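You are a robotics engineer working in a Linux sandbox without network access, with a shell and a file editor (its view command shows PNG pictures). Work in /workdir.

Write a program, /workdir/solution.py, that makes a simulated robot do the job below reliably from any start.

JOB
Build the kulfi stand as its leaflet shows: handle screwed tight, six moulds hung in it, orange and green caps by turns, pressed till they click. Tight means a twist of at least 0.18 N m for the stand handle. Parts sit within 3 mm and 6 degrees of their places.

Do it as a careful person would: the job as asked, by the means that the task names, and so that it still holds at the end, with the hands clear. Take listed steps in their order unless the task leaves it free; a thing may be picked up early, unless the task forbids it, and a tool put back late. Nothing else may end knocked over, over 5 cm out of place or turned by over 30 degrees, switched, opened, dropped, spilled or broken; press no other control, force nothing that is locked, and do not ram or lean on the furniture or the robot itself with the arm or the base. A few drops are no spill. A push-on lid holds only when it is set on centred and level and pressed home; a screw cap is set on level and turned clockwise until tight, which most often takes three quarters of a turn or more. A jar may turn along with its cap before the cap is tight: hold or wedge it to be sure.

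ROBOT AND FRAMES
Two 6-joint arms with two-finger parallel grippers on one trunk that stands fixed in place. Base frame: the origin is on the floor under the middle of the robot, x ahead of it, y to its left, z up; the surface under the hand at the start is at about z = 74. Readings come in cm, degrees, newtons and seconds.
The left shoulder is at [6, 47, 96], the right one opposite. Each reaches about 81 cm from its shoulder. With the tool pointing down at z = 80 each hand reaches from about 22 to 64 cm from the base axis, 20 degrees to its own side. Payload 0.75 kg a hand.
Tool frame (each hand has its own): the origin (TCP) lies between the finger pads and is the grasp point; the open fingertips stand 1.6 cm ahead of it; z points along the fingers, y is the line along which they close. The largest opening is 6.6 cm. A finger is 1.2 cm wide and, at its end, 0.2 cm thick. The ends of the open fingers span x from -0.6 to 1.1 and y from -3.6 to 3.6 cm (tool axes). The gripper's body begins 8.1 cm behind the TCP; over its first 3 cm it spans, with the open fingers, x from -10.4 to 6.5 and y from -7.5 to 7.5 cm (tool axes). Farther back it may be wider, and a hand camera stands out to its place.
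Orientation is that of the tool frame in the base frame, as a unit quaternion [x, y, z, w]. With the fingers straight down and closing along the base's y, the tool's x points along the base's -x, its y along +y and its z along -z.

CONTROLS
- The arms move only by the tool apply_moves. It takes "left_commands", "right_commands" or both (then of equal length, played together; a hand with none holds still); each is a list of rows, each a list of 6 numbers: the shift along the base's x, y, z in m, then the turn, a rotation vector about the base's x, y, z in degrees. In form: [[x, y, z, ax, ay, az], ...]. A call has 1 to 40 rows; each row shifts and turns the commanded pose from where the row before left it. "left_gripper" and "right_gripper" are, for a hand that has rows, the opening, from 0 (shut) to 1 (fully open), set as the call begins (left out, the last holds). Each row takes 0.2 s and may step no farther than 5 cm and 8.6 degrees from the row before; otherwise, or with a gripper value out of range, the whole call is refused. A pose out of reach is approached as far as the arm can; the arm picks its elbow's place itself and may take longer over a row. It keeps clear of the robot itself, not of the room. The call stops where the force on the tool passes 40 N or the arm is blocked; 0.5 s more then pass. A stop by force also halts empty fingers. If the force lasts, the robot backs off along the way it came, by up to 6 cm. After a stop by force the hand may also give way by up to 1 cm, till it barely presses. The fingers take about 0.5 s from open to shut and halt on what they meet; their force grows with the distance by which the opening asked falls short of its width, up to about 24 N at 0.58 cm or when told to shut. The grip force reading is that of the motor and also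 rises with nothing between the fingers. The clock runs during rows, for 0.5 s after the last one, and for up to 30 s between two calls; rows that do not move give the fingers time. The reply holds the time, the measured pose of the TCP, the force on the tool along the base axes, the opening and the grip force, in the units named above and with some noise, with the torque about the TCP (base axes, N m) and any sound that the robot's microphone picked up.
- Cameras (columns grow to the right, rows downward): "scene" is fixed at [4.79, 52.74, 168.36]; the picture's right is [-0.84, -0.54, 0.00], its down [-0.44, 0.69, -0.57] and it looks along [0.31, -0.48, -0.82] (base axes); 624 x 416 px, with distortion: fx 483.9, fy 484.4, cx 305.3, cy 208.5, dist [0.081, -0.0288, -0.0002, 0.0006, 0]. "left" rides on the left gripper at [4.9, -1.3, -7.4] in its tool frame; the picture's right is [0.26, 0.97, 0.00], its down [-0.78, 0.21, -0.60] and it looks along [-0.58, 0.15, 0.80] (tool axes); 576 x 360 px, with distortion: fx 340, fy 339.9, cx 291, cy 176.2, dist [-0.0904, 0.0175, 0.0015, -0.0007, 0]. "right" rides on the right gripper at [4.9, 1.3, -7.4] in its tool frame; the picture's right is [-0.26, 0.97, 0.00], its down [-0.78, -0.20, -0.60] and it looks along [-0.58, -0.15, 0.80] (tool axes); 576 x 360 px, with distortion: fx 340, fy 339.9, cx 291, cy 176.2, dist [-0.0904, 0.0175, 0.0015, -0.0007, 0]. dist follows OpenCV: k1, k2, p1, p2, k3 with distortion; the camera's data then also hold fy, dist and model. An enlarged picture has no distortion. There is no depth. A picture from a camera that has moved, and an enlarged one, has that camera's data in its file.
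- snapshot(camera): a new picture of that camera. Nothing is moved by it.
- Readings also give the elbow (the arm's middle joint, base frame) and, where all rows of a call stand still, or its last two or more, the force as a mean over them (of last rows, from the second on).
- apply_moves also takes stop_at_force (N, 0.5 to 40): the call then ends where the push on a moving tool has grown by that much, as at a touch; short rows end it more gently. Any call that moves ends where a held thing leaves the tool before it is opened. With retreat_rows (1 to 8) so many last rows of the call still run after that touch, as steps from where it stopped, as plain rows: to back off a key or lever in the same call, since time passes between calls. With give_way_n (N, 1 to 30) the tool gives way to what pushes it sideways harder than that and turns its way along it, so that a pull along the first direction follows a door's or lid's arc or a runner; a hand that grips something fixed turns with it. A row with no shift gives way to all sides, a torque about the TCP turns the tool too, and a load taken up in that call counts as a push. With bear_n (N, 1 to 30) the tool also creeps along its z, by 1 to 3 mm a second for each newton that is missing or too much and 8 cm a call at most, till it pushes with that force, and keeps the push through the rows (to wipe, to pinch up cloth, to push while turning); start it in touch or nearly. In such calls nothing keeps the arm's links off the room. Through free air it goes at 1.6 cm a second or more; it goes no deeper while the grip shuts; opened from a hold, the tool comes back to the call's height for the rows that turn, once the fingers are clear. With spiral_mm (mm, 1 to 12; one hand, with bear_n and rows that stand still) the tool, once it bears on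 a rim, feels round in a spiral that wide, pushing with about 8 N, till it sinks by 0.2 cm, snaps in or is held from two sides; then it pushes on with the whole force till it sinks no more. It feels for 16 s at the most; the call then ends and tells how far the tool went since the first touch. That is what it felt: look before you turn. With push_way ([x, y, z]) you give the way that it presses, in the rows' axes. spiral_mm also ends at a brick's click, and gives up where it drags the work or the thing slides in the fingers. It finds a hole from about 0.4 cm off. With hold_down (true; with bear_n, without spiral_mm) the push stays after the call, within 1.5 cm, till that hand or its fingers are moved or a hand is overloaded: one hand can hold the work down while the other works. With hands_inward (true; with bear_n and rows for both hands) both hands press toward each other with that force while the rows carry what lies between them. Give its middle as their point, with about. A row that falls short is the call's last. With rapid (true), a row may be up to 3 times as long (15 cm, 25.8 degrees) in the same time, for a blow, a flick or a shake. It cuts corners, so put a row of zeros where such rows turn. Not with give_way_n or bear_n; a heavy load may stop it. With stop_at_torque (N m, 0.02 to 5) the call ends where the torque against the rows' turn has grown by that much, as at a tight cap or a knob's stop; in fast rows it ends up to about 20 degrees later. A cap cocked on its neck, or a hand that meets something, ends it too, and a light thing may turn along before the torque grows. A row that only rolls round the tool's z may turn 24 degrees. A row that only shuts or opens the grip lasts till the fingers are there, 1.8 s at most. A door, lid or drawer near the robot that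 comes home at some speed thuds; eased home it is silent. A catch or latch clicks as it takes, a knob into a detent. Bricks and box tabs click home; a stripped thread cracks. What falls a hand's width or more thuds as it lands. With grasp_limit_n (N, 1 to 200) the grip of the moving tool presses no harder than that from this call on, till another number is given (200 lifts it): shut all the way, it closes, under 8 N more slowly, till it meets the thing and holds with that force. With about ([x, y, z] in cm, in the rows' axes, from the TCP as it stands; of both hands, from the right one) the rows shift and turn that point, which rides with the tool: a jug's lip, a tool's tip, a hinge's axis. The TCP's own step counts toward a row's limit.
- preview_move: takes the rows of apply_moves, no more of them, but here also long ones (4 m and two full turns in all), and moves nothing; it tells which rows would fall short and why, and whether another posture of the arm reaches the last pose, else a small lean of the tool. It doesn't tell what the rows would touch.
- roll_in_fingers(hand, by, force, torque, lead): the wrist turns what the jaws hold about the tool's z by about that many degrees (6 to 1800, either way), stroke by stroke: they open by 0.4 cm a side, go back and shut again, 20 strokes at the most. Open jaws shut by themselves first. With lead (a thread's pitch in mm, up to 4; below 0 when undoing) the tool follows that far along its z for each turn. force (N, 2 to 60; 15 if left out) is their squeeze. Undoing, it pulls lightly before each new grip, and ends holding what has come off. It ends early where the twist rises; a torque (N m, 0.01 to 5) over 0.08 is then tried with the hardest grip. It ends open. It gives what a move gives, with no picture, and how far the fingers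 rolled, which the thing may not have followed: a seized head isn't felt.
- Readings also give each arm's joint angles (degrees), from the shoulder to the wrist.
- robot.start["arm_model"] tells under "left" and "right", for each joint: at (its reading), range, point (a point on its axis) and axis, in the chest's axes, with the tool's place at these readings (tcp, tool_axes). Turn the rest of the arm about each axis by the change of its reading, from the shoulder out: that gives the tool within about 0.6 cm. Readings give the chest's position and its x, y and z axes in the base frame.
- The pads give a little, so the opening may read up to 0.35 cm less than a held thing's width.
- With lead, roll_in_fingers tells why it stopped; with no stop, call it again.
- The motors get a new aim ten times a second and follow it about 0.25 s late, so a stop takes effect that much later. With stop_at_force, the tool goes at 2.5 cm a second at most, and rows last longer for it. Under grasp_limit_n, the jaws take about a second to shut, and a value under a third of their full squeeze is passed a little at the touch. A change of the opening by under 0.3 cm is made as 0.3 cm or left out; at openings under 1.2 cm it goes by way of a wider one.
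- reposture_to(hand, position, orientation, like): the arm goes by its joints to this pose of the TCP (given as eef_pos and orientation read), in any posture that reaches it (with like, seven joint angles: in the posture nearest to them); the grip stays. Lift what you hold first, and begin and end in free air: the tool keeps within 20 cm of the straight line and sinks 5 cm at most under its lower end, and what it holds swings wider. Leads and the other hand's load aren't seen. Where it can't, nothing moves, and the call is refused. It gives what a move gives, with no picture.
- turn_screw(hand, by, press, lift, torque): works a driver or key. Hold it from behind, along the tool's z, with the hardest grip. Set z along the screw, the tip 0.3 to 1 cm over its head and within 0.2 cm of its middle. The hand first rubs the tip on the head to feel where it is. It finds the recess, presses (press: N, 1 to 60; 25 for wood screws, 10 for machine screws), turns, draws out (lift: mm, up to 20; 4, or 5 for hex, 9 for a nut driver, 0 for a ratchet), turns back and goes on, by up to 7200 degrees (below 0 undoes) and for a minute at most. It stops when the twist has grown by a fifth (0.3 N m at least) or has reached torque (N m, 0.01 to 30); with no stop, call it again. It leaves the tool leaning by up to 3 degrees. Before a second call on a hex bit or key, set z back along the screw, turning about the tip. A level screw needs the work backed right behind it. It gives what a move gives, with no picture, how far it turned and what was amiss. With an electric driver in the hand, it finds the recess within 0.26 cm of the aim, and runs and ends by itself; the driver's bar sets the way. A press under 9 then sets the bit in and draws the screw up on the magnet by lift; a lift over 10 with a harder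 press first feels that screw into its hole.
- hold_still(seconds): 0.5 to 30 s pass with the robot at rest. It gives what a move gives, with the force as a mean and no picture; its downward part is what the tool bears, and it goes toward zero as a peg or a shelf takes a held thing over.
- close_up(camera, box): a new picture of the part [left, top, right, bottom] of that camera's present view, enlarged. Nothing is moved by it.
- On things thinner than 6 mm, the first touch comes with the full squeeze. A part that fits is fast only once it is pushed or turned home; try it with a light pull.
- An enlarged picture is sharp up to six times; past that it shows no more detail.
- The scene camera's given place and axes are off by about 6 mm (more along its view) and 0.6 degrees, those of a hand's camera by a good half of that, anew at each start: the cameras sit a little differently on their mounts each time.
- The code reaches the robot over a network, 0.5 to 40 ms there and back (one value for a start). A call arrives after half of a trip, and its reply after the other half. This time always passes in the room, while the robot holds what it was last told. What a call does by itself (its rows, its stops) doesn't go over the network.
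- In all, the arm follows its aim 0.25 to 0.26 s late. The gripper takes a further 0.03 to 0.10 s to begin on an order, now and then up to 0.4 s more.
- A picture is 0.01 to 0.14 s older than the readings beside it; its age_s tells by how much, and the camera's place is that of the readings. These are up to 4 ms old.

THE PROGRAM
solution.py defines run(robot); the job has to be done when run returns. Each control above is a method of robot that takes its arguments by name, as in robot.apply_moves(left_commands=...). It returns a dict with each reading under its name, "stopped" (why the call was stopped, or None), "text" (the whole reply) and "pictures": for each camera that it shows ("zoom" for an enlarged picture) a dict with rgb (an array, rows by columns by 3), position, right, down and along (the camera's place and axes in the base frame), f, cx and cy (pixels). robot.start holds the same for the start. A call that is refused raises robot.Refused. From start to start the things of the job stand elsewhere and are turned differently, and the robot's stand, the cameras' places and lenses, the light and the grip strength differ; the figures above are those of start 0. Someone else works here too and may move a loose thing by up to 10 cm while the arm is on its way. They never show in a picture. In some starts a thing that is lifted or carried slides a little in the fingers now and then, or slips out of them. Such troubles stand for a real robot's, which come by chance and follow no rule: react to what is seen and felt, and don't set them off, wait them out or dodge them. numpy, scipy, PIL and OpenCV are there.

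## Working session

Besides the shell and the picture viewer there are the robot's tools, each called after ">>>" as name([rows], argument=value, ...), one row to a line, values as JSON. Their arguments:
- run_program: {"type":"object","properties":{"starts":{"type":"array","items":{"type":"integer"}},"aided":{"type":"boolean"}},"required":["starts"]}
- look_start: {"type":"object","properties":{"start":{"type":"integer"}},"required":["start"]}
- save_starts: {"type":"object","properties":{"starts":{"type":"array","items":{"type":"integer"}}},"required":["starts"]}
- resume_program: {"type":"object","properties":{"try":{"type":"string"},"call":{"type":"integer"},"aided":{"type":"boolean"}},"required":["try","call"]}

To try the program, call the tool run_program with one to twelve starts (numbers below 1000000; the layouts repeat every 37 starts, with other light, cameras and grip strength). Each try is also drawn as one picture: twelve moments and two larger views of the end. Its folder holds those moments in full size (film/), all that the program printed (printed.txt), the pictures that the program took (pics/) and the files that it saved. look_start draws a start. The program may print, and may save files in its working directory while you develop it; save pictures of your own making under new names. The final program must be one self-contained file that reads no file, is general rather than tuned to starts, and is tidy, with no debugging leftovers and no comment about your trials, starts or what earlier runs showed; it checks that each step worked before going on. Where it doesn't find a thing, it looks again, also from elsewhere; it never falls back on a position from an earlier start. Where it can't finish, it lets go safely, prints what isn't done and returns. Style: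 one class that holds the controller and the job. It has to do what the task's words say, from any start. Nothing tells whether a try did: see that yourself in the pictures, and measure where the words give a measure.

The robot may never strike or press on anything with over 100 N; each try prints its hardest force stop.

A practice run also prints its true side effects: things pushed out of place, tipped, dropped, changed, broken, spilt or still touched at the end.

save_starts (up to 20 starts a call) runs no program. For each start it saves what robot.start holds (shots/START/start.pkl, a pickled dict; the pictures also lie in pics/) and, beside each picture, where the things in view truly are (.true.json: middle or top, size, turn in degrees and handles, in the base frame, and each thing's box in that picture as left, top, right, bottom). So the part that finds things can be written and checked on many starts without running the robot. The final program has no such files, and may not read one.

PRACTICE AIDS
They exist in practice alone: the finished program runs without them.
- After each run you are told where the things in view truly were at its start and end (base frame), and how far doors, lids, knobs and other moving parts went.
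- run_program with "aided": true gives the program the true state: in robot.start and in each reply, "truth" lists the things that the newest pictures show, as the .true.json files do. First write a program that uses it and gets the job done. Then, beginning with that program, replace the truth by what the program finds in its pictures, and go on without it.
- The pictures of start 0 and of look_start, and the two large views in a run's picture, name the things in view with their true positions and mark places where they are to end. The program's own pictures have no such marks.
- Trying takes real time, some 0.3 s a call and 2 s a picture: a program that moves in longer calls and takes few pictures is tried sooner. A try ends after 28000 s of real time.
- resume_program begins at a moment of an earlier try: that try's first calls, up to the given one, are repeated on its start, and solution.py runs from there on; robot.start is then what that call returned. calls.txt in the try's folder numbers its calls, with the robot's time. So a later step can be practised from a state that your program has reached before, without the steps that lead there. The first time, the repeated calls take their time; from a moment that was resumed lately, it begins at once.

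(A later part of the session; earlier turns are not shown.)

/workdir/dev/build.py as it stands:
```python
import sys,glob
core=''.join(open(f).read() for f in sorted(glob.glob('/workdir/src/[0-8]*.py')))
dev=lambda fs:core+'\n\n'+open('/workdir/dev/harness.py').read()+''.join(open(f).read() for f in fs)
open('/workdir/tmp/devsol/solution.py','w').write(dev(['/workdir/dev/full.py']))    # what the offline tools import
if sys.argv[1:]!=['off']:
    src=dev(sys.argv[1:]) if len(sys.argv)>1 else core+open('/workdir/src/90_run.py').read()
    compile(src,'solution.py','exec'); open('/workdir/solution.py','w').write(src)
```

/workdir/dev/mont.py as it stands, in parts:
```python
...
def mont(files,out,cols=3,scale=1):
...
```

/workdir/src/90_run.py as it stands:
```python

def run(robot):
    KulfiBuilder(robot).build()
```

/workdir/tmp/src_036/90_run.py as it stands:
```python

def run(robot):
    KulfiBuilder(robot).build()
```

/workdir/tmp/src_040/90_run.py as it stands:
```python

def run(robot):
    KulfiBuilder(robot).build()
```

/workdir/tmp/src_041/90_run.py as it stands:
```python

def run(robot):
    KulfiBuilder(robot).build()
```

View /workdir/runs/041_start112/film.png

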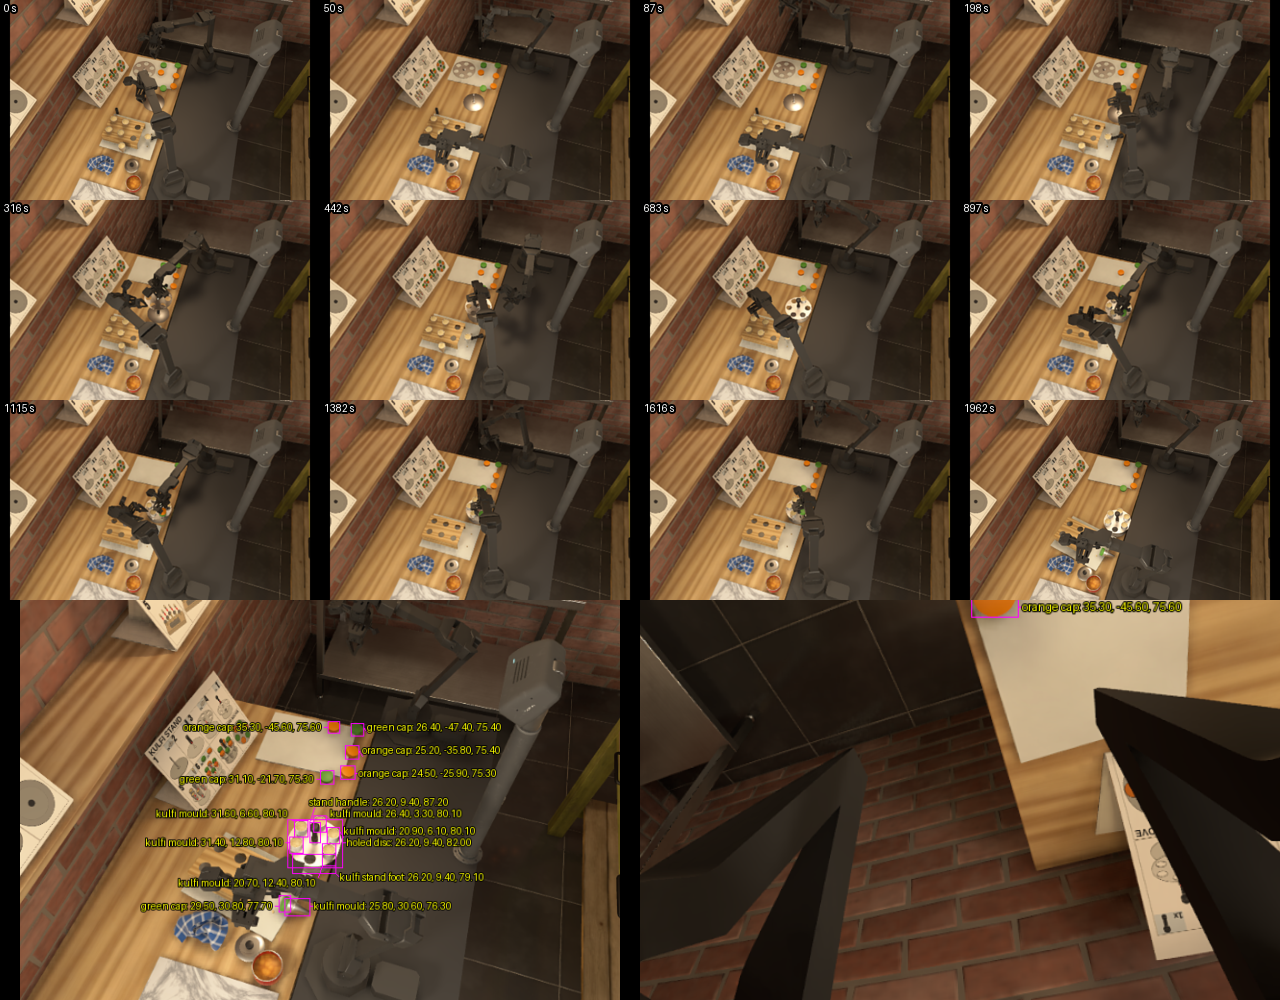

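```bash
cd /workdir; ls runs/041_start112; ls runs/041_start112/pics | wc -l; ls runs/041_start112/pics | head -5; cat runs/041_start112/printed.txt; head -5 runs/041_start112/calls.txt | cut -c1-300; grep -n -i "stop" runs/041_start112/calls.txt | grep -v "stop_at" | cut -c1-300 | head
```

```text
calls.txt
film
film.png
pics
printed.txt
solution.py
616
000_left.json
000_left.png
000_right.json
000_right.png
000_scene.json
Not done: press the caps on
1 1.9 s reposture_to
2 2.6 s apply_moves
3 4.1 s reposture_to
4 4.8 s apply_moves
5 4.8 s preview_move
```

```bash
cd /workdir && ls runs/041_start112/pics/*.png | sed 's/.*\///; s/.png//; s/_left/L/; s/_right/R/; s/_zoom/z/' | tr '\n' ' ' | cut -c400-; echo; cat runs/041_start112/pics/150_*.json; cat dev/mont.py; awk '{print $1,$2,$4}' runs/041_start112/calls.txt | grep -E "snapshot|close_up" | awk '{print NR,$0}' | sed -n '100,310p' | awk 'NR%10==0' | tr '\n' ';'
```

```text
8z 1252z 1255z 1262z 1265z 1268z 1271z 1274z 1277z 1282z 1285z 1288z 1292L 1295L 1310L 1313L 1316z 1321z 1334L 1357z 1360z 1366L 1367L 137R 1405z 1408z 1411z 1414z 1418L 141R 1421L 1429L 1434L 1437z 1440z 1449L 145R 1475z 1480z 1486L 1487L 1518z 1521z 1524z 1527z 152L 1531L 1534L 1545L 1548L 1551z 1554z 155L 1563L 1590z 1593z 1599L 1600L 1631z 1634z 1637z 1640z 1644z 1647z 164L 1650z 1653z 1658z 1661z 1664z 1667z 1670z 1673z 167L 1682R 1685R 1695R 1698R 1701z 1707z 170z 1717R 1742z 1745z 174z 1751R 1752R 1790z 1793z 1796z 1799z 1805L 1808L 1817L 1820L 1824z 1827z 1830z 1833z 1834L 1837L 1840z 1843z 1844L 1849L 1850L 1858L 185L 206L 212z 215z 219R 223R 233R 237R 241z 245z 258R 261z 265z 279R 283z 289z 300R 303z 309z 320R 323z 328z 339R 342z 346z 357R 365R 372z 375z 378z 381z 384z 387z 394L 397L 405L 409L 412z 415z 424L 433L 438z 441z 446L 449L 457L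 462L 473L 479R 482R 490R 494R 498z 501z 512R 518R 522z 529z 535L 538L 601z 604z 609L 612L 622L 627L 628L 638L 642L 645L 653L 656L 657L 667L 670L 674L 684L 687L 688L 698L 702L 705L 715L 719L 720L 732L 736L 739L 747L 750L 751L 761L 765L 768L 776L 779L 780L 790L 794R 797R 807R 813R 817z 820z 829R 854z 860z 866R 867R 896z 899z 902z 907z 912R 915R 925R 930R 933z 936z 945R 948z 952z 963R 966z 969z 978R 981z 984z 995R 998z 

import sys,cv2,numpy as np
def mont(files,out,cols=3,scale=1):
    ims=[cv2.imread(f) if isinstance(f,str) else f for f in files]
    ims=[cv2.resize(i,None,fx=scale,fy=scale,interpolation=cv2.INTER_CUBIC if scale>1 else cv2.INTER_AREA) for i in ims]
    h=max(i.shape[0] for i in ims);w=max(i.shape[1] for i in ims)
    rows=(len(ims)+cols-1)//cols
    M=np.zeros((rows*h,cols*w,3),np.uint8)
    for k,i in enumerate(ims):
        M[k//cols*h:k//cols*h+i.shape[0],k%cols*w:k%cols*w+i.shape[1]]=i
    cv2.imwrite(out,M)
if __name__=='__main__':
    mont(sys.argv[4:],sys.argv[1],int(sys.argv[2]),float(sys.argv[3]))
109 595 678.8 snapshot;119 642 733.3 snapshot;129 693 776.3 snapshot;139 743 825.3 snapshot;149 817 902.1 snapshot;159 883 975.3 close_up;169 933 1038.5 close_up;179 996 1103.1 snapshot;189 1041 1162.1 snapshot;199 1096 1232.1 close_up;209 1196 1312.6 close_up;219 1232 1360.9 close_up;229 1309 1432.7 snapshot;239 1379 1514.9 close_up;249 1468 1590.0 close_up;259 1539 1661.9 snapshot;269 1597 1719.5 close_up;279 1640 1776.3 close_up;289 1737 1860.8 close_up;299 1774 1920.8 snapshot;cat: 'runs/041_start112/pics/150_*.json': No such file or directory
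```

```bash
cd /workdir && cat > m <<'E'
#!/usr/bin/env python3
# m RUN START a b [step]: montage of the program's pictures numbered a..b -> tmp/a.png
import sys,glob,cv2,os; sys.path.insert(0,'/workdir/dev'); from mont import mont
r,s,a,b=sys.argv[1],sys.argv[2],int(sys.argv[3]),int(sys.argv[4]); st=int(sys.argv[5]) if len(sys.argv)>5 else 1
n=lambda f:int(os.path.basename(f).split('_')[0])
fs=[f for f in sorted(glob.glob(f'/workdir/runs/{r}_start{s}/pics/*.png'),key=n) if a<=n(f)<=b][::st]
W=int(os.environ.get('W',384)); ims=[]
for f in fs:
    i=cv2.resize(cv2.imread(f),(W,W*5//8),interpolation=cv2.INTER_AREA); cv2.putText(i,os.path.basename(f)[:-4],(4,16),0,.55,(0,255,255),1); ims.append(i)
mont(ims,'/workdir/tmp/a.png',1536//W); print(len(ims))
E
chmod +x m; ./m 041 112 790 1000
```

```text
33
```

View /workdir/tmp/a.png

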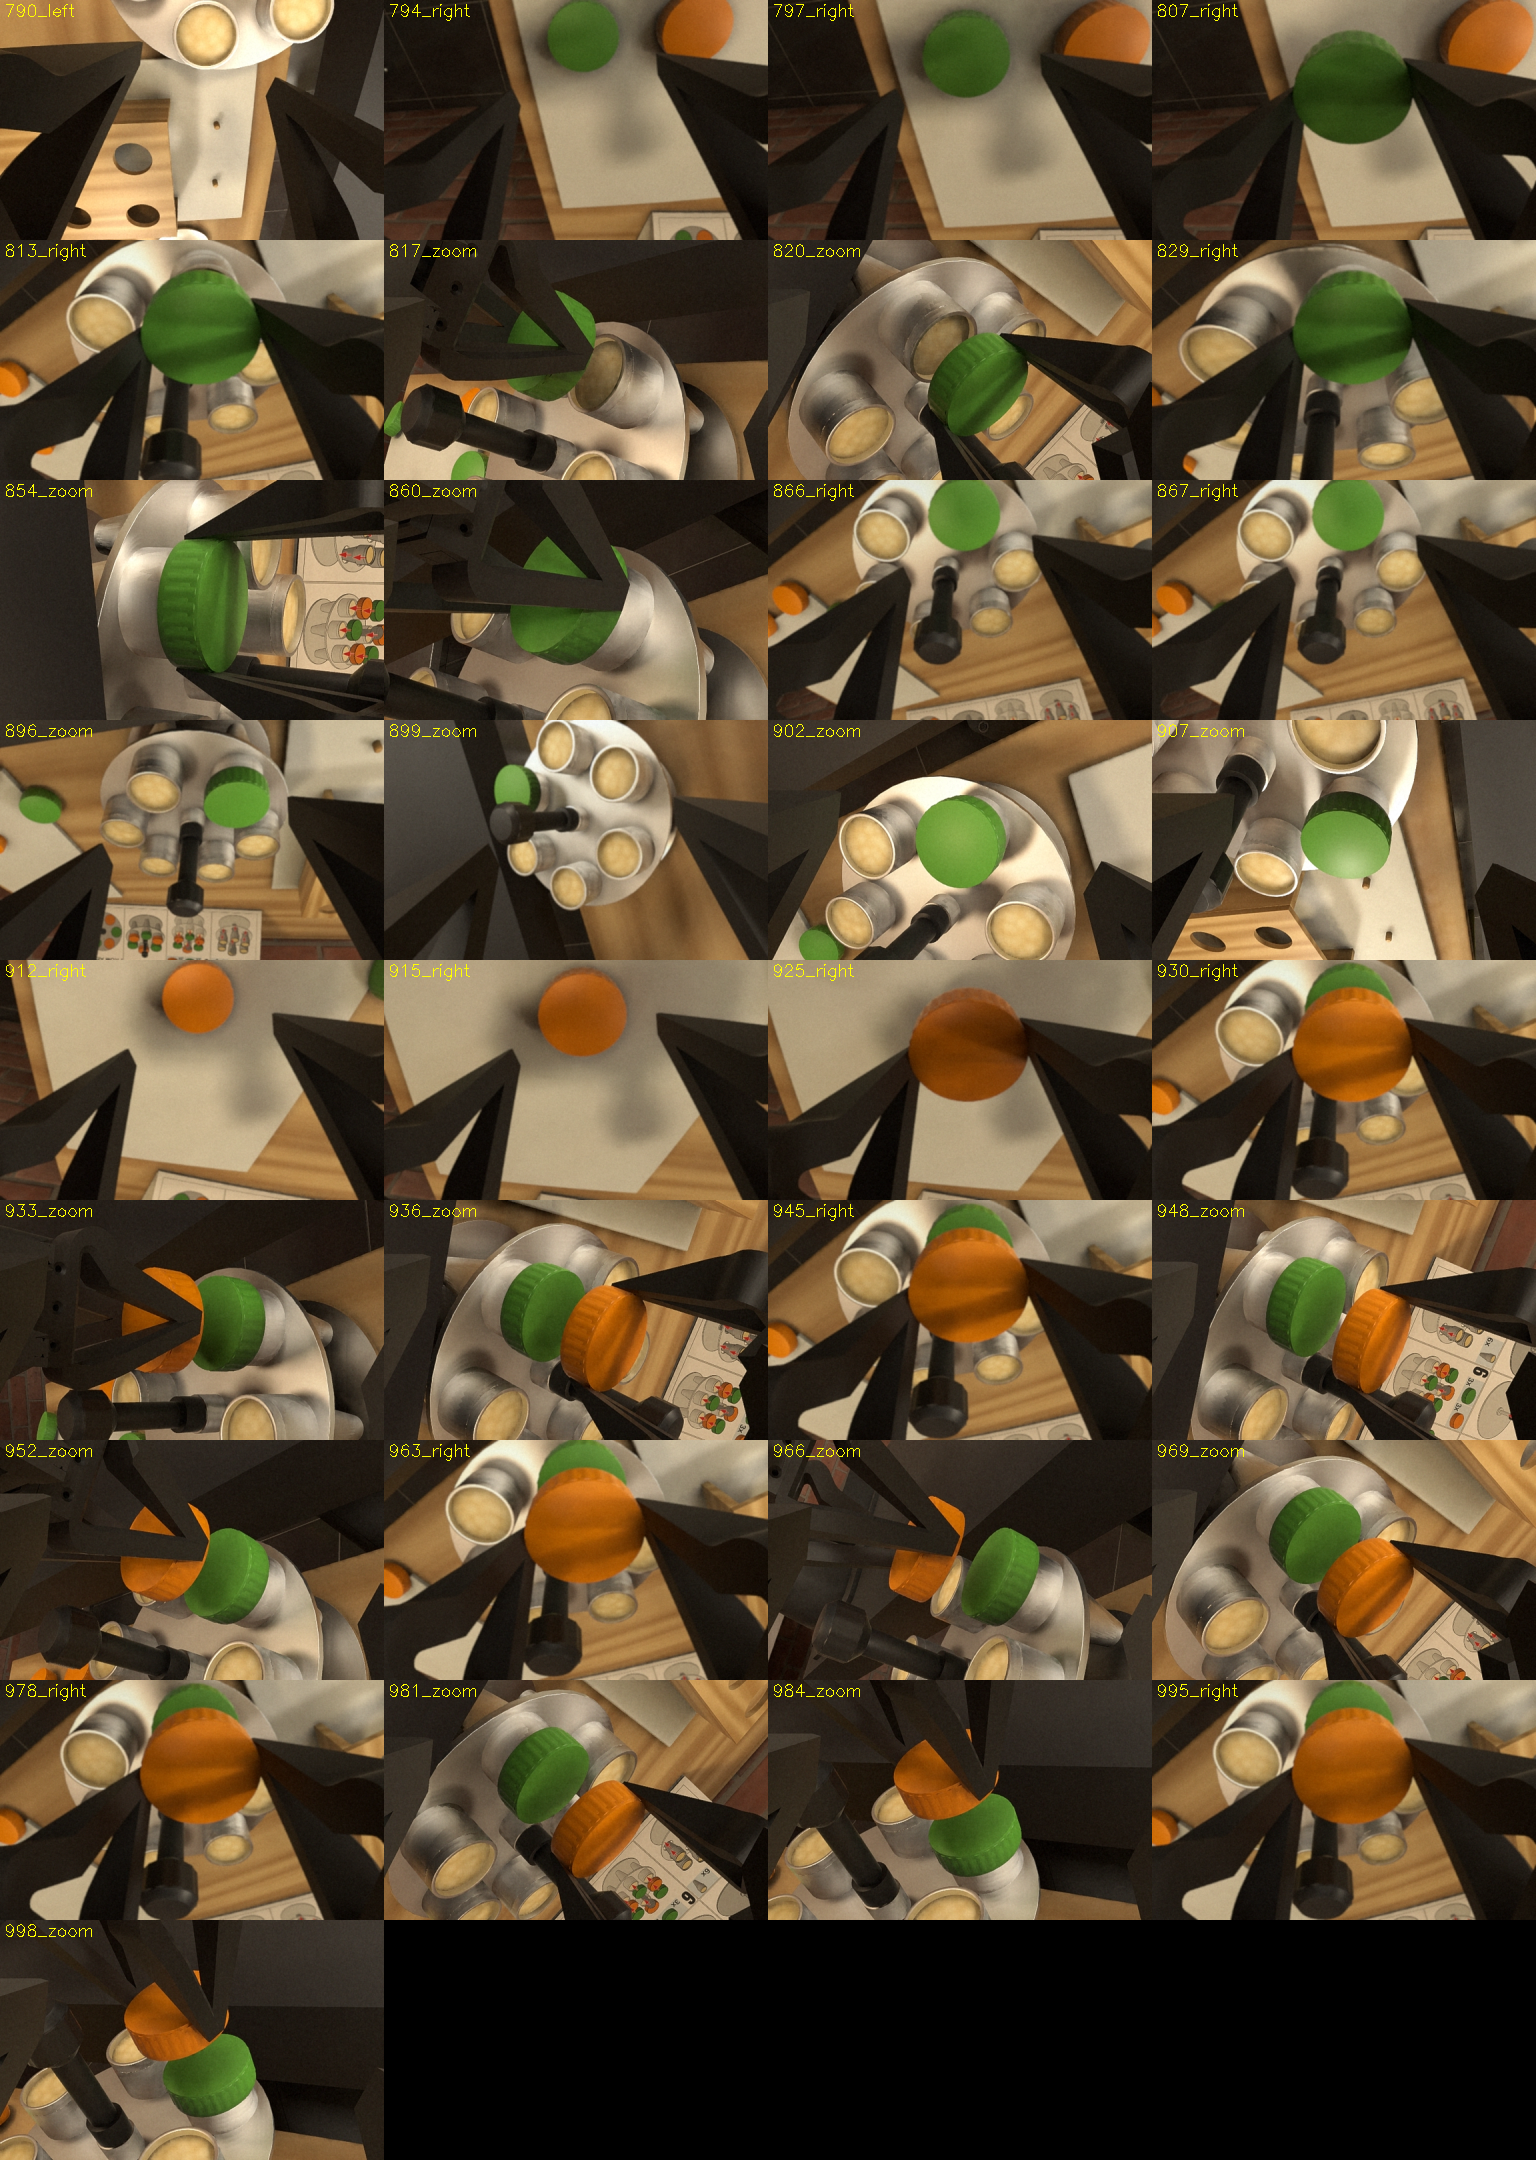

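```bash
cd /workdir && W=256 ./m 041 112 1001 1500 2; awk '$1>=770 && $1<=880 {printf "%s:%s%s ",$1,$2,substr($4,1,1)}' runs/041_start112/calls.txt; awk '{print $1}' <(grep -E "snapshot|close_up" runs/041_start112/calls.txt) | sed -n '142,160p' | tr '\n' ' '; ls runs/041_start112/pics/*.png | sed 's/.*\///' | sort -n | sed -n '145,163p' | tr '\n' ' '
```

```text
37
770:859.6p 771:868.0a 772:868.0c 773:868.4p 774:869.5a 775:869.5p 776:871.0a 777:871.0p 778:872.4a 779:872.4p 780:873.5a 781:873.5s 782:873.6p 783:874.7a 784:874.7p 785:875.6a 786:875.6p 787:876.5a 788:876.5p 789:877.5a 790:877.5p 791:878.4a 792:878.4p 793:879.3a 794:879.3p 795:880.2a 796:880.3p 797:881.2a 798:881.2p 799:882.3a 800:882.3p 801:883.2a 802:883.2p 803:884.4a 804:884.4p 805:886.8a 806:886.8c 807:888.9p 808:897.4a 809:897.5p 810:898.2a 811:898.2c 812:899.2a 813:899.3p 814:900.6a 815:900.6p 816:902.1a 817:902.1s 818:902.1s 819:903.3a 820:903.3p 821:905.2a 822:905.2p 823:906.7a 824:906.8p 825:907.9a 826:907.9p 827:909.0a 828:909.0p 829:910.1a 830:910.1p 831:911.3a 832:911.3p 833:912.4a 834:912.4p 835:913.5a 836:913.5p 837:914.4a 838:914.5p 839:915.8a 840:915.8p 841:917.3a 842:917.4p 843:920.9a 844:920.9p 845:922.8a 846:924.0a 847:924.0c 848:924.1p 849:929.0a 850:929.0c 851:930.0p 852:933.8a 853:933.8c 854:933.8p 855:938.4a 856:938.4p 857:942.7a 858:942.8c 859:946.7p 860:949.6a 861:950.4a 862:950.4s 863:950.4p 864:951.9a 865:952.0s 866:952.0p 867:953.1a 868:953.1p 869:954.0a 870:954.1p 871:955.8a 872:956.9a 873:956.9p 874:959.0a 875:959.0s 876:959.2p 877:963.9a 878:965.3p 879:971.6a 880:971.6s 760 765 769 772 781 806 811 817 818 847 850 853 858 862 865 875 880 883 886 807_right.png 813_right.png 817_zoom.png 820_zoom.png 829_right.png 854_zoom.png 860_zoom.png 866_right.png 867_right.png 896_zoom.png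 899_zoom.png 902_zoom.png 907_zoom.png 912_right.png 915_right.png 925_right.png 930_right.png 933_zoom.png 936_zoom.png 
```

View /workdir/tmp/a.png

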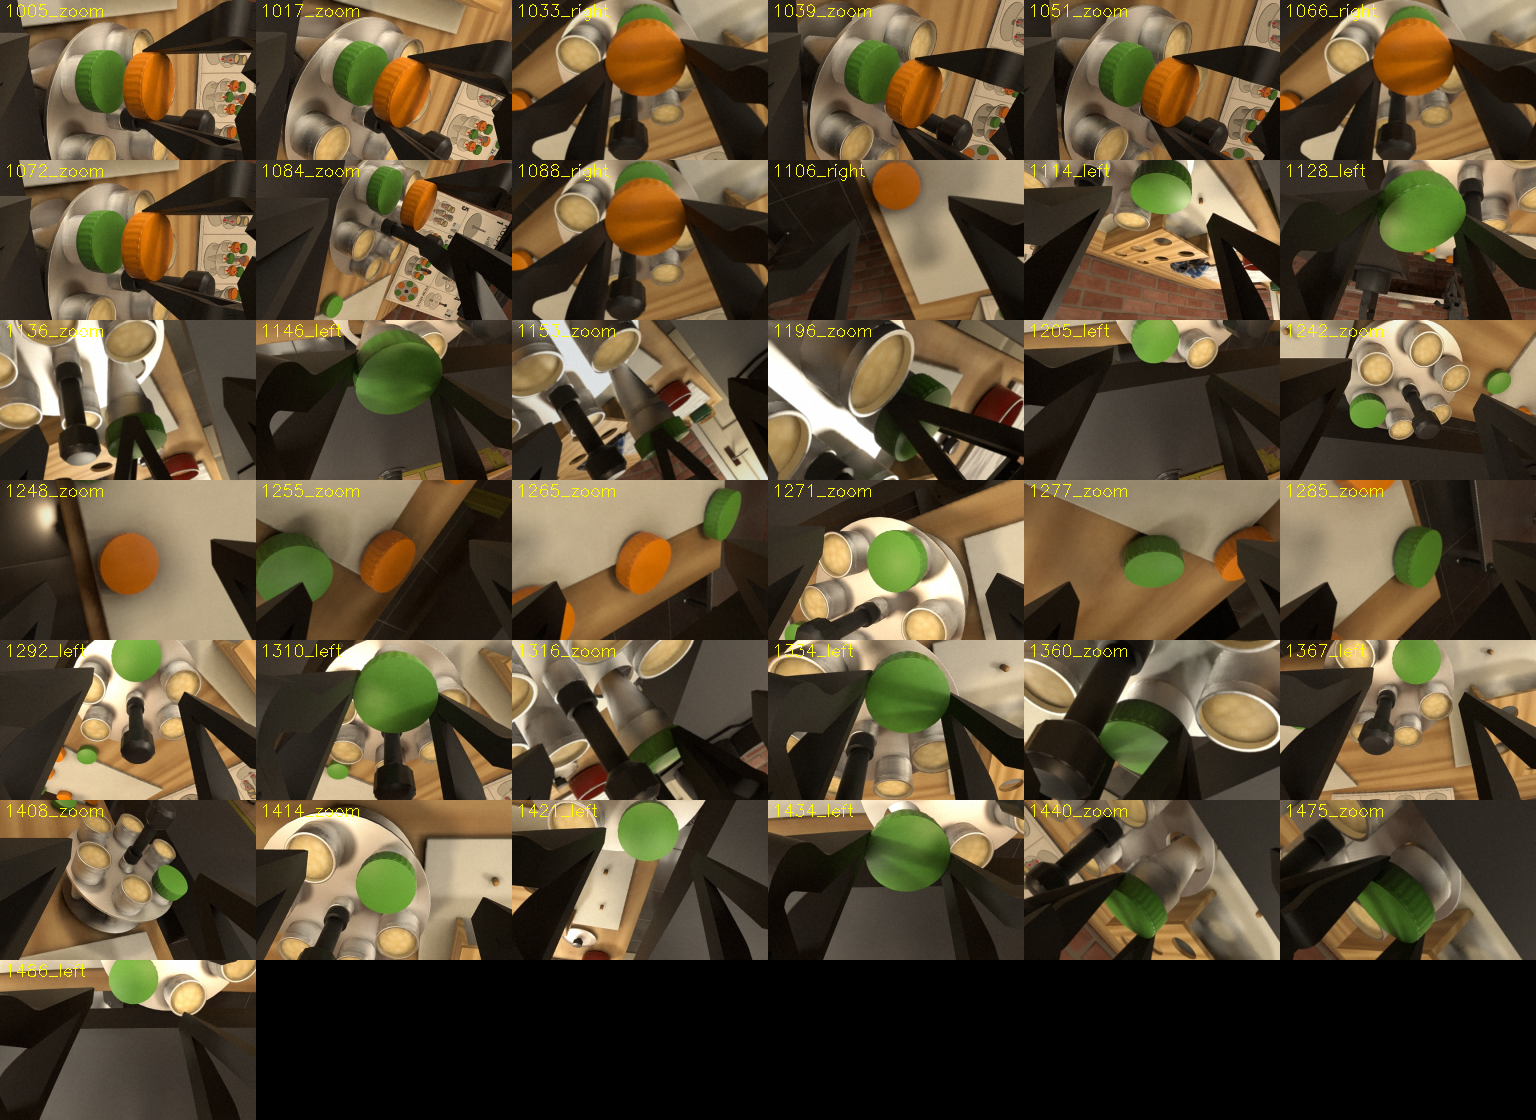

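```bash
cd /workdir && cat runs/0[234]*/printed.txt | grep HEARD | sed 's/.*HEARD//' | sort | uniq -c; echo; for f in runs/0[34]*/printed.txt; do a=$(grep -c "HEARD.*snap" $f); b=$(grep -c "cap_mould = True" $f); c=$(grep -c "press_from_above" $f); [ $a != $b -o $c != 0 ] && echo $f $a $b $c; done; cat > solution.py <<'E'
def run(robot):
    print(robot.start['text'][:900])
    r = robot.snapshot(camera='right')
    for t in r['truth']:
        if 'green' in t['name'] or 'foot' in t['name']: print(t)
E
```

```text
    252  snap
      1  thud

runs/032_start3/printed.txt 1 1 1
runs/034_start11/printed.txt 6 6 2
runs/036_start17/printed.txt 5 5 1
```

>>> resume_program(try="041_start112", call=816, aided=true)

```text
start 112: the program ran to its end; ended at 902 s after 1 calls; force stops 0; side effects: none; picture: runs/042_start112/film.png
truly, at the start (base frame, cm): kulfi stand foot middle [34.2, -8.6, 79.1], turned 2.0 degrees; black sleeve middle [55.6, 7.4, 76.9], turned -61.0 degrees; holed disc middle [50.5, -35.1, 75.8], turned -88.0 degrees; kulfi mould middle [41.4, 32.8, 79.1], turned 159.0 degrees; kulfi mould middle [45.0, 25.0, 79.5], turned 90.0 degrees; kulfi mould middle [53.0, 25.0, 79.5], turned 90.0 degrees; kulfi mould middle [28.3, 22.6, 79.1], turned 53.0 degrees; kulfi mould middle [45.0, 17.0, 79.5], turned 90.0 degrees; kulfi mould middle [53.0, 17.0, 79.5], turned 90.0 degrees; stand handle middle [24.0, 17.6, 75.7], turned 129.0 degrees; orange cap middle [24.5, -25.7, 75.3], turned -92.0 degrees; green cap middle [26.6, -46.3, 75.5], turned 120.0 degrees; orange cap middle [25.3, -35.6, 75.4], turned 98.0 degrees; green cap middle [31.2, -21.7, 75.3], turned 5.0 degrees; orange cap middle [37.0, -35.4, 75.6], turned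 92.0 degrees; green cap middle [37.2, -43.2, 75.6], turned 92.0 degrees
truly, at the end (base frame, cm): kulfi stand foot middle [28.5, -0.6, 79.1], turned 11.0 degrees; black sleeve middle [28.5, -0.5, 78.1], turned -80.0 degrees; holed disc middle [28.5, -0.5, 82.0], turned -45.0 degrees; kulfi mould middle [26.9, -6.6, 80.1], turned 110.0 degrees; kulfi mould middle [32.9, -5.0, 80.1], turned 110.0 degrees; kulfi mould middle [34.5, 1.0, 80.1], turned 160.0 degrees; kulfi mould middle [30.2, 5.4, 80.1], turned 164.0 degrees; kulfi mould middle [22.5, -2.2, 80.1], turned -55.0 degrees; kulfi mould middle [24.2, 3.8, 80.1], turned 45.0 degrees; stand handle middle [28.5, -0.6, 87.2], turned 7.0 degrees; orange cap middle [24.5, -25.7, 75.3], turned -92.0 degrees; green cap middle [26.6, -46.3, 75.5], turned 120.0 degrees; orange cap middle [25.3, -35.6, 75.4], turned 98.0 degrees; green cap middle [31.2, -21.7, 75.3], turned 5.0 degrees; orange cap middle [37.0, -35.4, 75.6], turned 92.0 degrees; green cap middle [24.2, 3.8, 84.0], turned 66.0 degrees
time_s: 902.1
left_eef_pos: [33.09, 15.99, 93.02]
left_orientation: [0.24, 0.789, -0.45, -0.342]
left_contact_force: [0.9, -1.1, 2.4]
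left_ft_torque: [-0.06, 0.14, -0.08]
left_finger_gap: 6.58
left_gripper_force: 0.2
left_joint angles: [25.5, 34.8, 0.0, 89.7, 56.1, 99.5, -22.6]
left_elbow: [25.89, 37.51, 117.21]
right_eef_pos: [24.68, 3.82, 92.69]
right_orientation: [0.148, 0.988, -0.02, 0.036]
right_contact_force: [-0.7, -0.5, -2.4]
right_ft_torque: [0.2, -0.01, 0.01]
right_finger_gap: 5.86
right_gripper_force: 0.1
right_joint angles: [71.5, 42.6, 0.0, 50.1, -4.4, 88.8, 88.6]
right_elbow: [13.92, -23.6, 114.0]
right joints allow a turn about the tool's z of: [80.0, -260.0]
chest position: [0.01, -0.03, 96.0]
chest axes: [[1.0, 0.0, 0.0], [0.0, 1.0, 0.0], [0.0, 0.0, 1.0]]
{'name': 'kulfi stand foot', 'centre': [28.5, -0.6, 79.1], 'size': [15.2, 15.2, 10.2], 'yaw': 11.0, 'tilt': 0, 'foot_top_z': [74.0, 84.2]}
{'name': 'green cap', 'centre': [26.6, -46.3, 75.5], 'size': [4.8, 4.8, 1.6], 'yaw': 120.0, 'tilt': 17, 'foot_top_z': [73.9, 77.0]}
{'name': 'green cap', 'centre': [31.2, -21.7, 75.3], 'size': [4.8, 4.8, 1.6], 'yaw': 5.0, 'tilt': 13, 'foot_top_z': [74.0, 76.6]}
{'name': 'green cap', 'centre': [24.2, 3.8, 84.0], 'size': [4.8, 4.8, 1.6], 'yaw': 66.0, 'tilt': 0, 'foot_top_z': [83.2, 84.8]}
```

```bash
cd /workdir; grep -B22 -A3 "HEARD" runs/032_start3/printed.txt | grep -v '^$' | cut -c1-170 | tail -32; cat > solution.py <<'E'
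def run(robot):
    def show(r): print(r['right_eef_pos'], r['right_contact_force'], r.get('heard'), r['right_finger_gap'])
    def truth():
        r = robot.snapshot(camera='left')
        print([(t['name'], t['centre'], t['tilt'], t['foot_top_z']) for t in r['truth'] if 'centre' in t and abs(t['centre'][0]-24.2)+abs(t['centre'][1]-3.8)<2])
    show(robot.start); truth()
    show(robot.apply_moves(right_commands=[[0,0,.005,0,0,0]]*10)); truth()
    print('\n'*3000)
E
```

```text
[934 1163s]  measure_stand = True
[934 1163s]  sight = True
[940 1167s]  lower [48.33 10.71 83.5 ]  = 0.93 F [ 0.4  2.  11.2]
[940 1167s]  sinks_over = False
[943 1169s]  measure_hold = green cap[48.4  10.8  88.56] t4.0 s0.90 d0.03 off[-0.3   0.1   0.16] tilt4
[947 1172s]  lower [48.33 10.71 83.5 ]  = 1.03 F [-14.2   9.7  11.1]
[947 1172s]  sinks_over = False
[950 1173s]  measure_hold = green cap[48.46 10.68 88.25] t1.7 s0.93 d0.03 off[-0.34 -0.02  0.15] tilt2
[958 1182s]  resync right
[959 1182s]  look_at = [pic955, pic959]
[959 1182s]  measure_hold = green cap[48.57 10.75 88.78] t0.6 s0.92 d0.04 off[-0.33  0.05  0.18] tilt0
      stand fit s0.49 n984 views2
[959 1182s]  measure_stand = True
[959 1182s]  sight = True
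[965 1187s]  lower [48.34 10.86 83.33]  = 0.12 F [-4.   1.5  4.6]
[966 1187s]  measure_hold = green cap[48.33 10.78 84.29] t1.2 s0.92 d0.03 off[-0.27 -0.02  0.19] tilt1
[966 1187s]  sinks_over = True
[966 1187s]  slip_over = True
[972 1192s]  release left 5.50 = pic972
[973 1192s]  rate green cap[48.37 10.87 84.31] t0.1 s0.93 r1.52 d0.07 n73 [-0.23  0.07  0.21]
[978 1196s]  lower [48.42 10.78 82.93] 0.00 = 0.99 F [-5.4  2.8  9.4]
[980 1198s]  lower [48.42 10.78 82.93] 2.50 = 0.98 F [ 0.8 -0.3 11.5]
[982 1199s]  HEARD snap
[982 1199s]  lower [48.42 10.78 82.93] 5.00 = 0.88 F [ 2.9 -1.3 16.7]
[984 1200s]  lower [48.42 10.78 83.33]  = 0.52 F [ 8.3 -2.7  1.2]
[984 1200s]  press_home = True
```

>>> resume_program(try="041_start112", call=783, aided=true)

```text
start 112: the program ran to its end; ended at 877 s after 3 calls; force stops 0; side effects: kulfi cap5 is still touched; picture: runs/043_start112/film.png
truly, at the start (base frame, cm): kulfi stand foot middle [34.2, -8.6, 79.1], turned 2.0 degrees; black sleeve middle [55.6, 7.4, 76.9], turned -61.0 degrees; holed disc middle [50.5, -35.1, 75.8], turned -88.0 degrees; kulfi mould middle [41.4, 32.8, 79.1], turned 159.0 degrees; kulfi mould middle [45.0, 25.0, 79.5], turned 90.0 degrees; kulfi mould middle [53.0, 25.0, 79.5], turned 90.0 degrees; kulfi mould middle [28.3, 22.6, 79.1], turned 53.0 degrees; kulfi mould middle [45.0, 17.0, 79.5], turned 90.0 degrees; kulfi mould middle [53.0, 17.0, 79.5], turned 90.0 degrees; stand handle middle [24.0, 17.6, 75.7], turned 129.0 degrees; orange cap middle [24.5, -25.7, 75.3], turned -92.0 degrees; green cap middle [26.6, -46.3, 75.5], turned 120.0 degrees; orange cap middle [25.3, -35.6, 75.4], turned 98.0 degrees; green cap middle [31.2, -21.7, 75.3], turned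 5.0 degrees; orange cap middle [37.0, -35.4, 75.6], turned 92.0 degrees; green cap middle [37.2, -43.2, 75.6], turned 92.0 degrees
truly, at the end (base frame, cm): kulfi stand foot middle [28.5, -0.6, 79.1], turned 11.0 degrees; holed disc middle [28.5, -0.6, 82.0], turned -45.0 degrees; kulfi mould middle [27.0, -6.6, 80.1], turned 111.0 degrees; kulfi mould middle [32.9, -5.0, 80.1], turned 110.0 degrees; kulfi mould middle [34.5, 1.0, 80.1], turned 160.0 degrees; kulfi mould middle [30.1, 5.4, 80.1], turned 164.0 degrees; kulfi mould middle [22.5, -2.2, 80.1], turned -54.0 degrees; kulfi mould middle [24.1, 3.7, 82.6], turned 45.0 degrees; stand handle middle [28.5, -0.6, 87.2], turned 7.0 degrees; orange cap middle [24.5, -25.7, 75.3], turned -92.0 degrees; green cap middle [26.6, -46.3, 75.5], turned 120.0 degrees; orange cap middle [25.3, -35.6, 75.4], turned 98.0 degrees; green cap middle [31.2, -21.7, 75.3], turned 5.0 degrees; orange cap middle [37.0, -35.4, 75.6], turned 92.0 degrees; green cap middle [24.2, 3.9, 86.5], turned 66.0 degrees; mould board middle [40.5, 21.0, 77.4], turned -90.0 degrees
```

```bash
cd /workdir; grep -v '^$' runs/043_start112/printed.txt
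```

```text
[24.59, 3.82, 85.16] [-5.5, -12.4, 4.3] None 4.67
[('kulfi mould', [24.2, 3.9, 80.1], 0, [75.8, 84.4]), ('green cap', [24.2, 3.9, 84.0], 0, [83.2, 84.8])]
[24.62, 3.8, 87.67] [-0.5, -1.3, -3.2] None 4.67
[('kulfi mould', [24.1, 3.7, 82.6], 2, [78.2, 87.0]), ('green cap', [24.2, 3.9, 86.5], 2, [85.6, 87.4])]
```

```bash
cd /workdir; python3 dev/build.py; W=192 ./m 041 117 70 2200 4
```

```text
113
```

View /workdir/tmp/a.png

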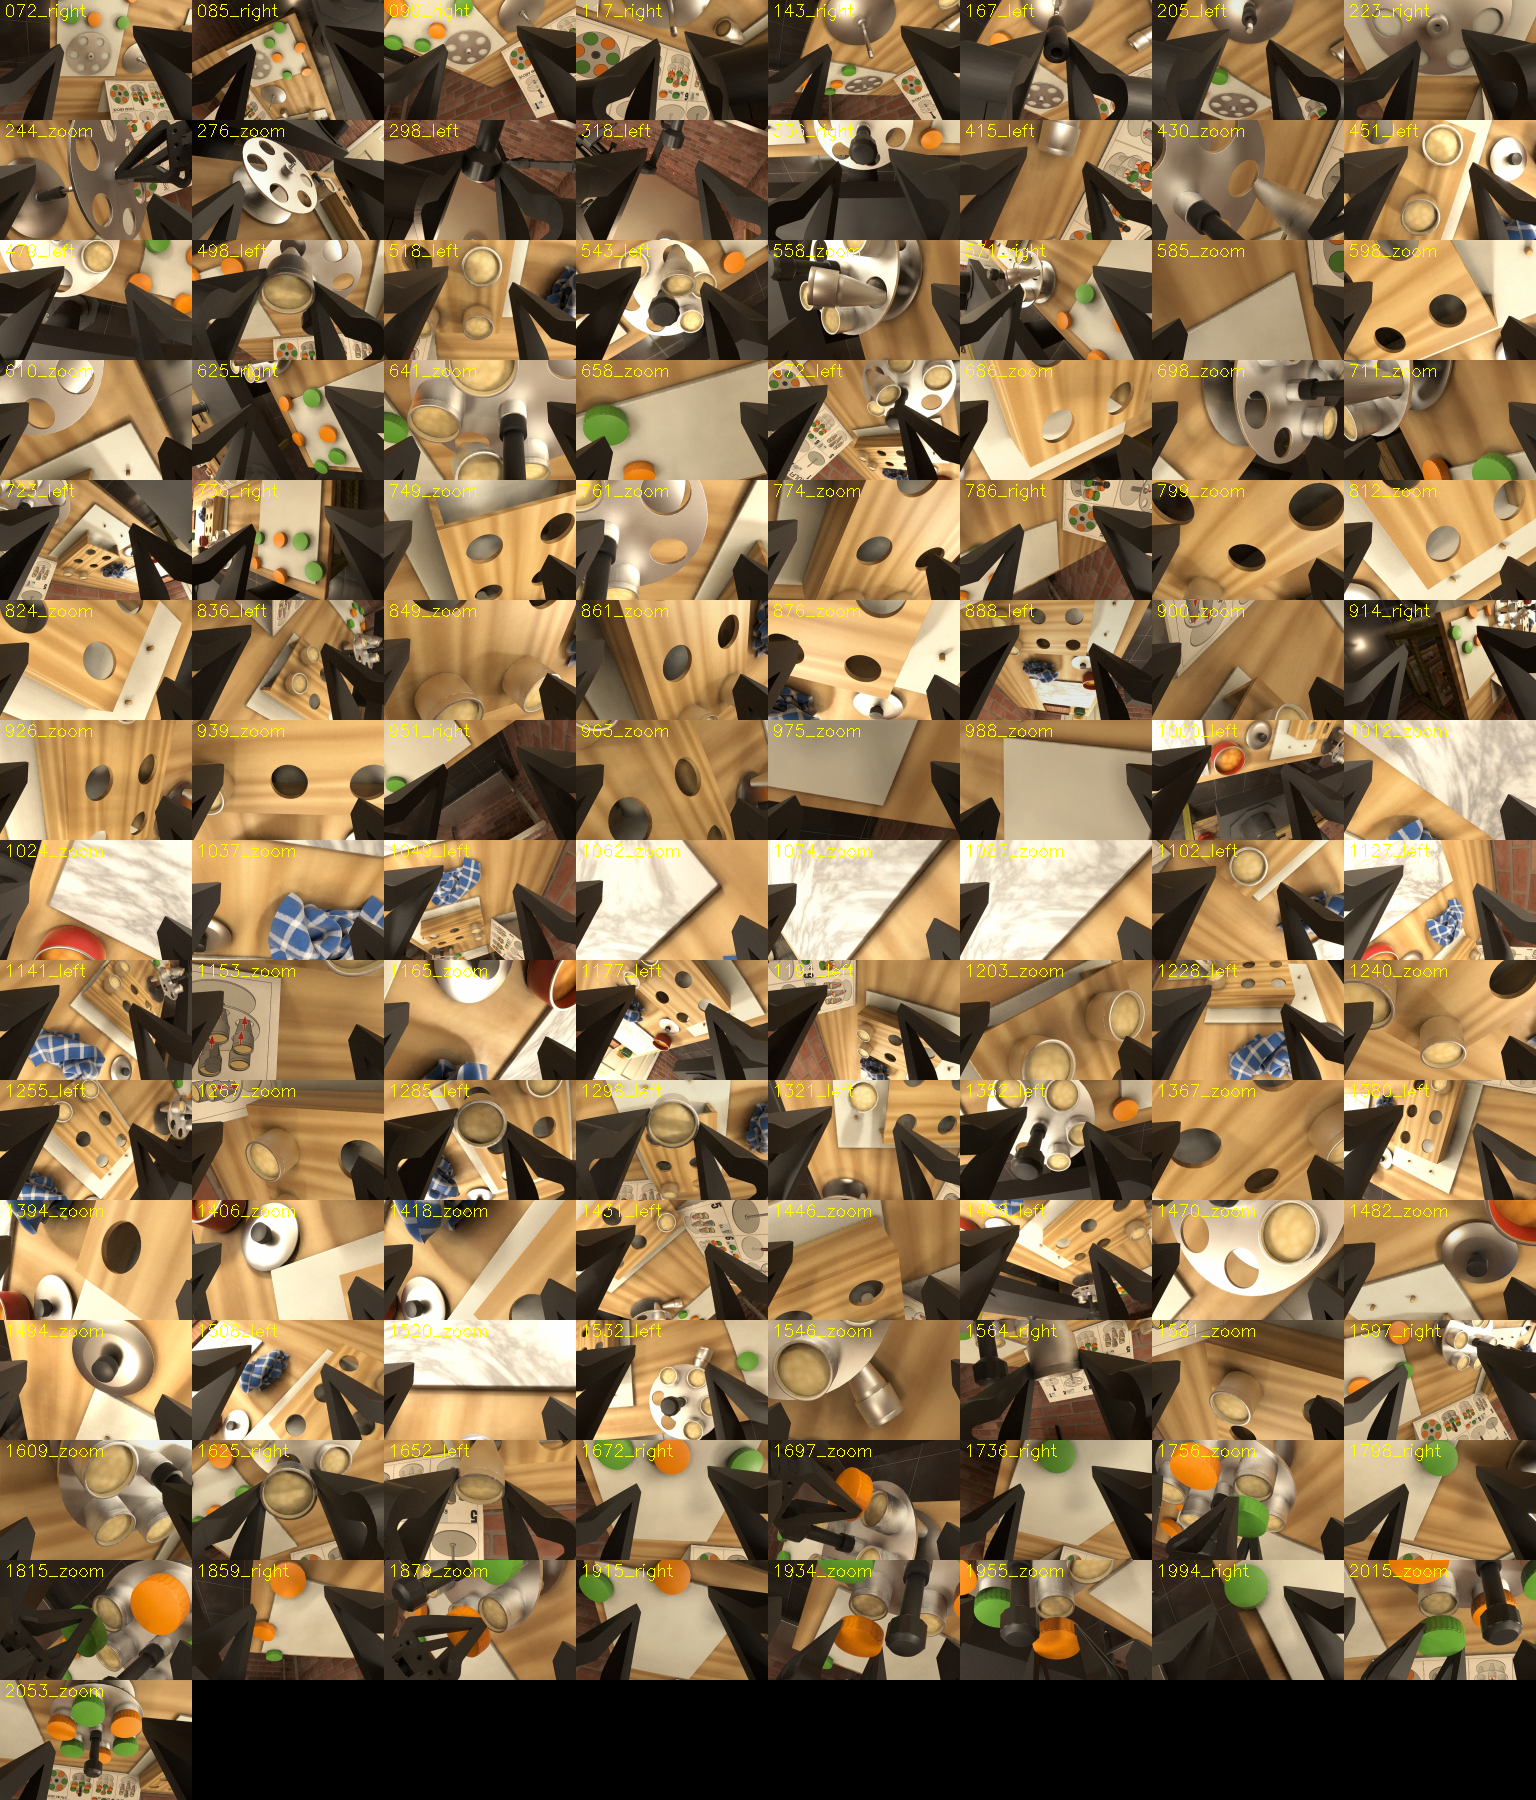

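```bash
cd /workdir && ./m 041 117 512 575
```

```text
15
```

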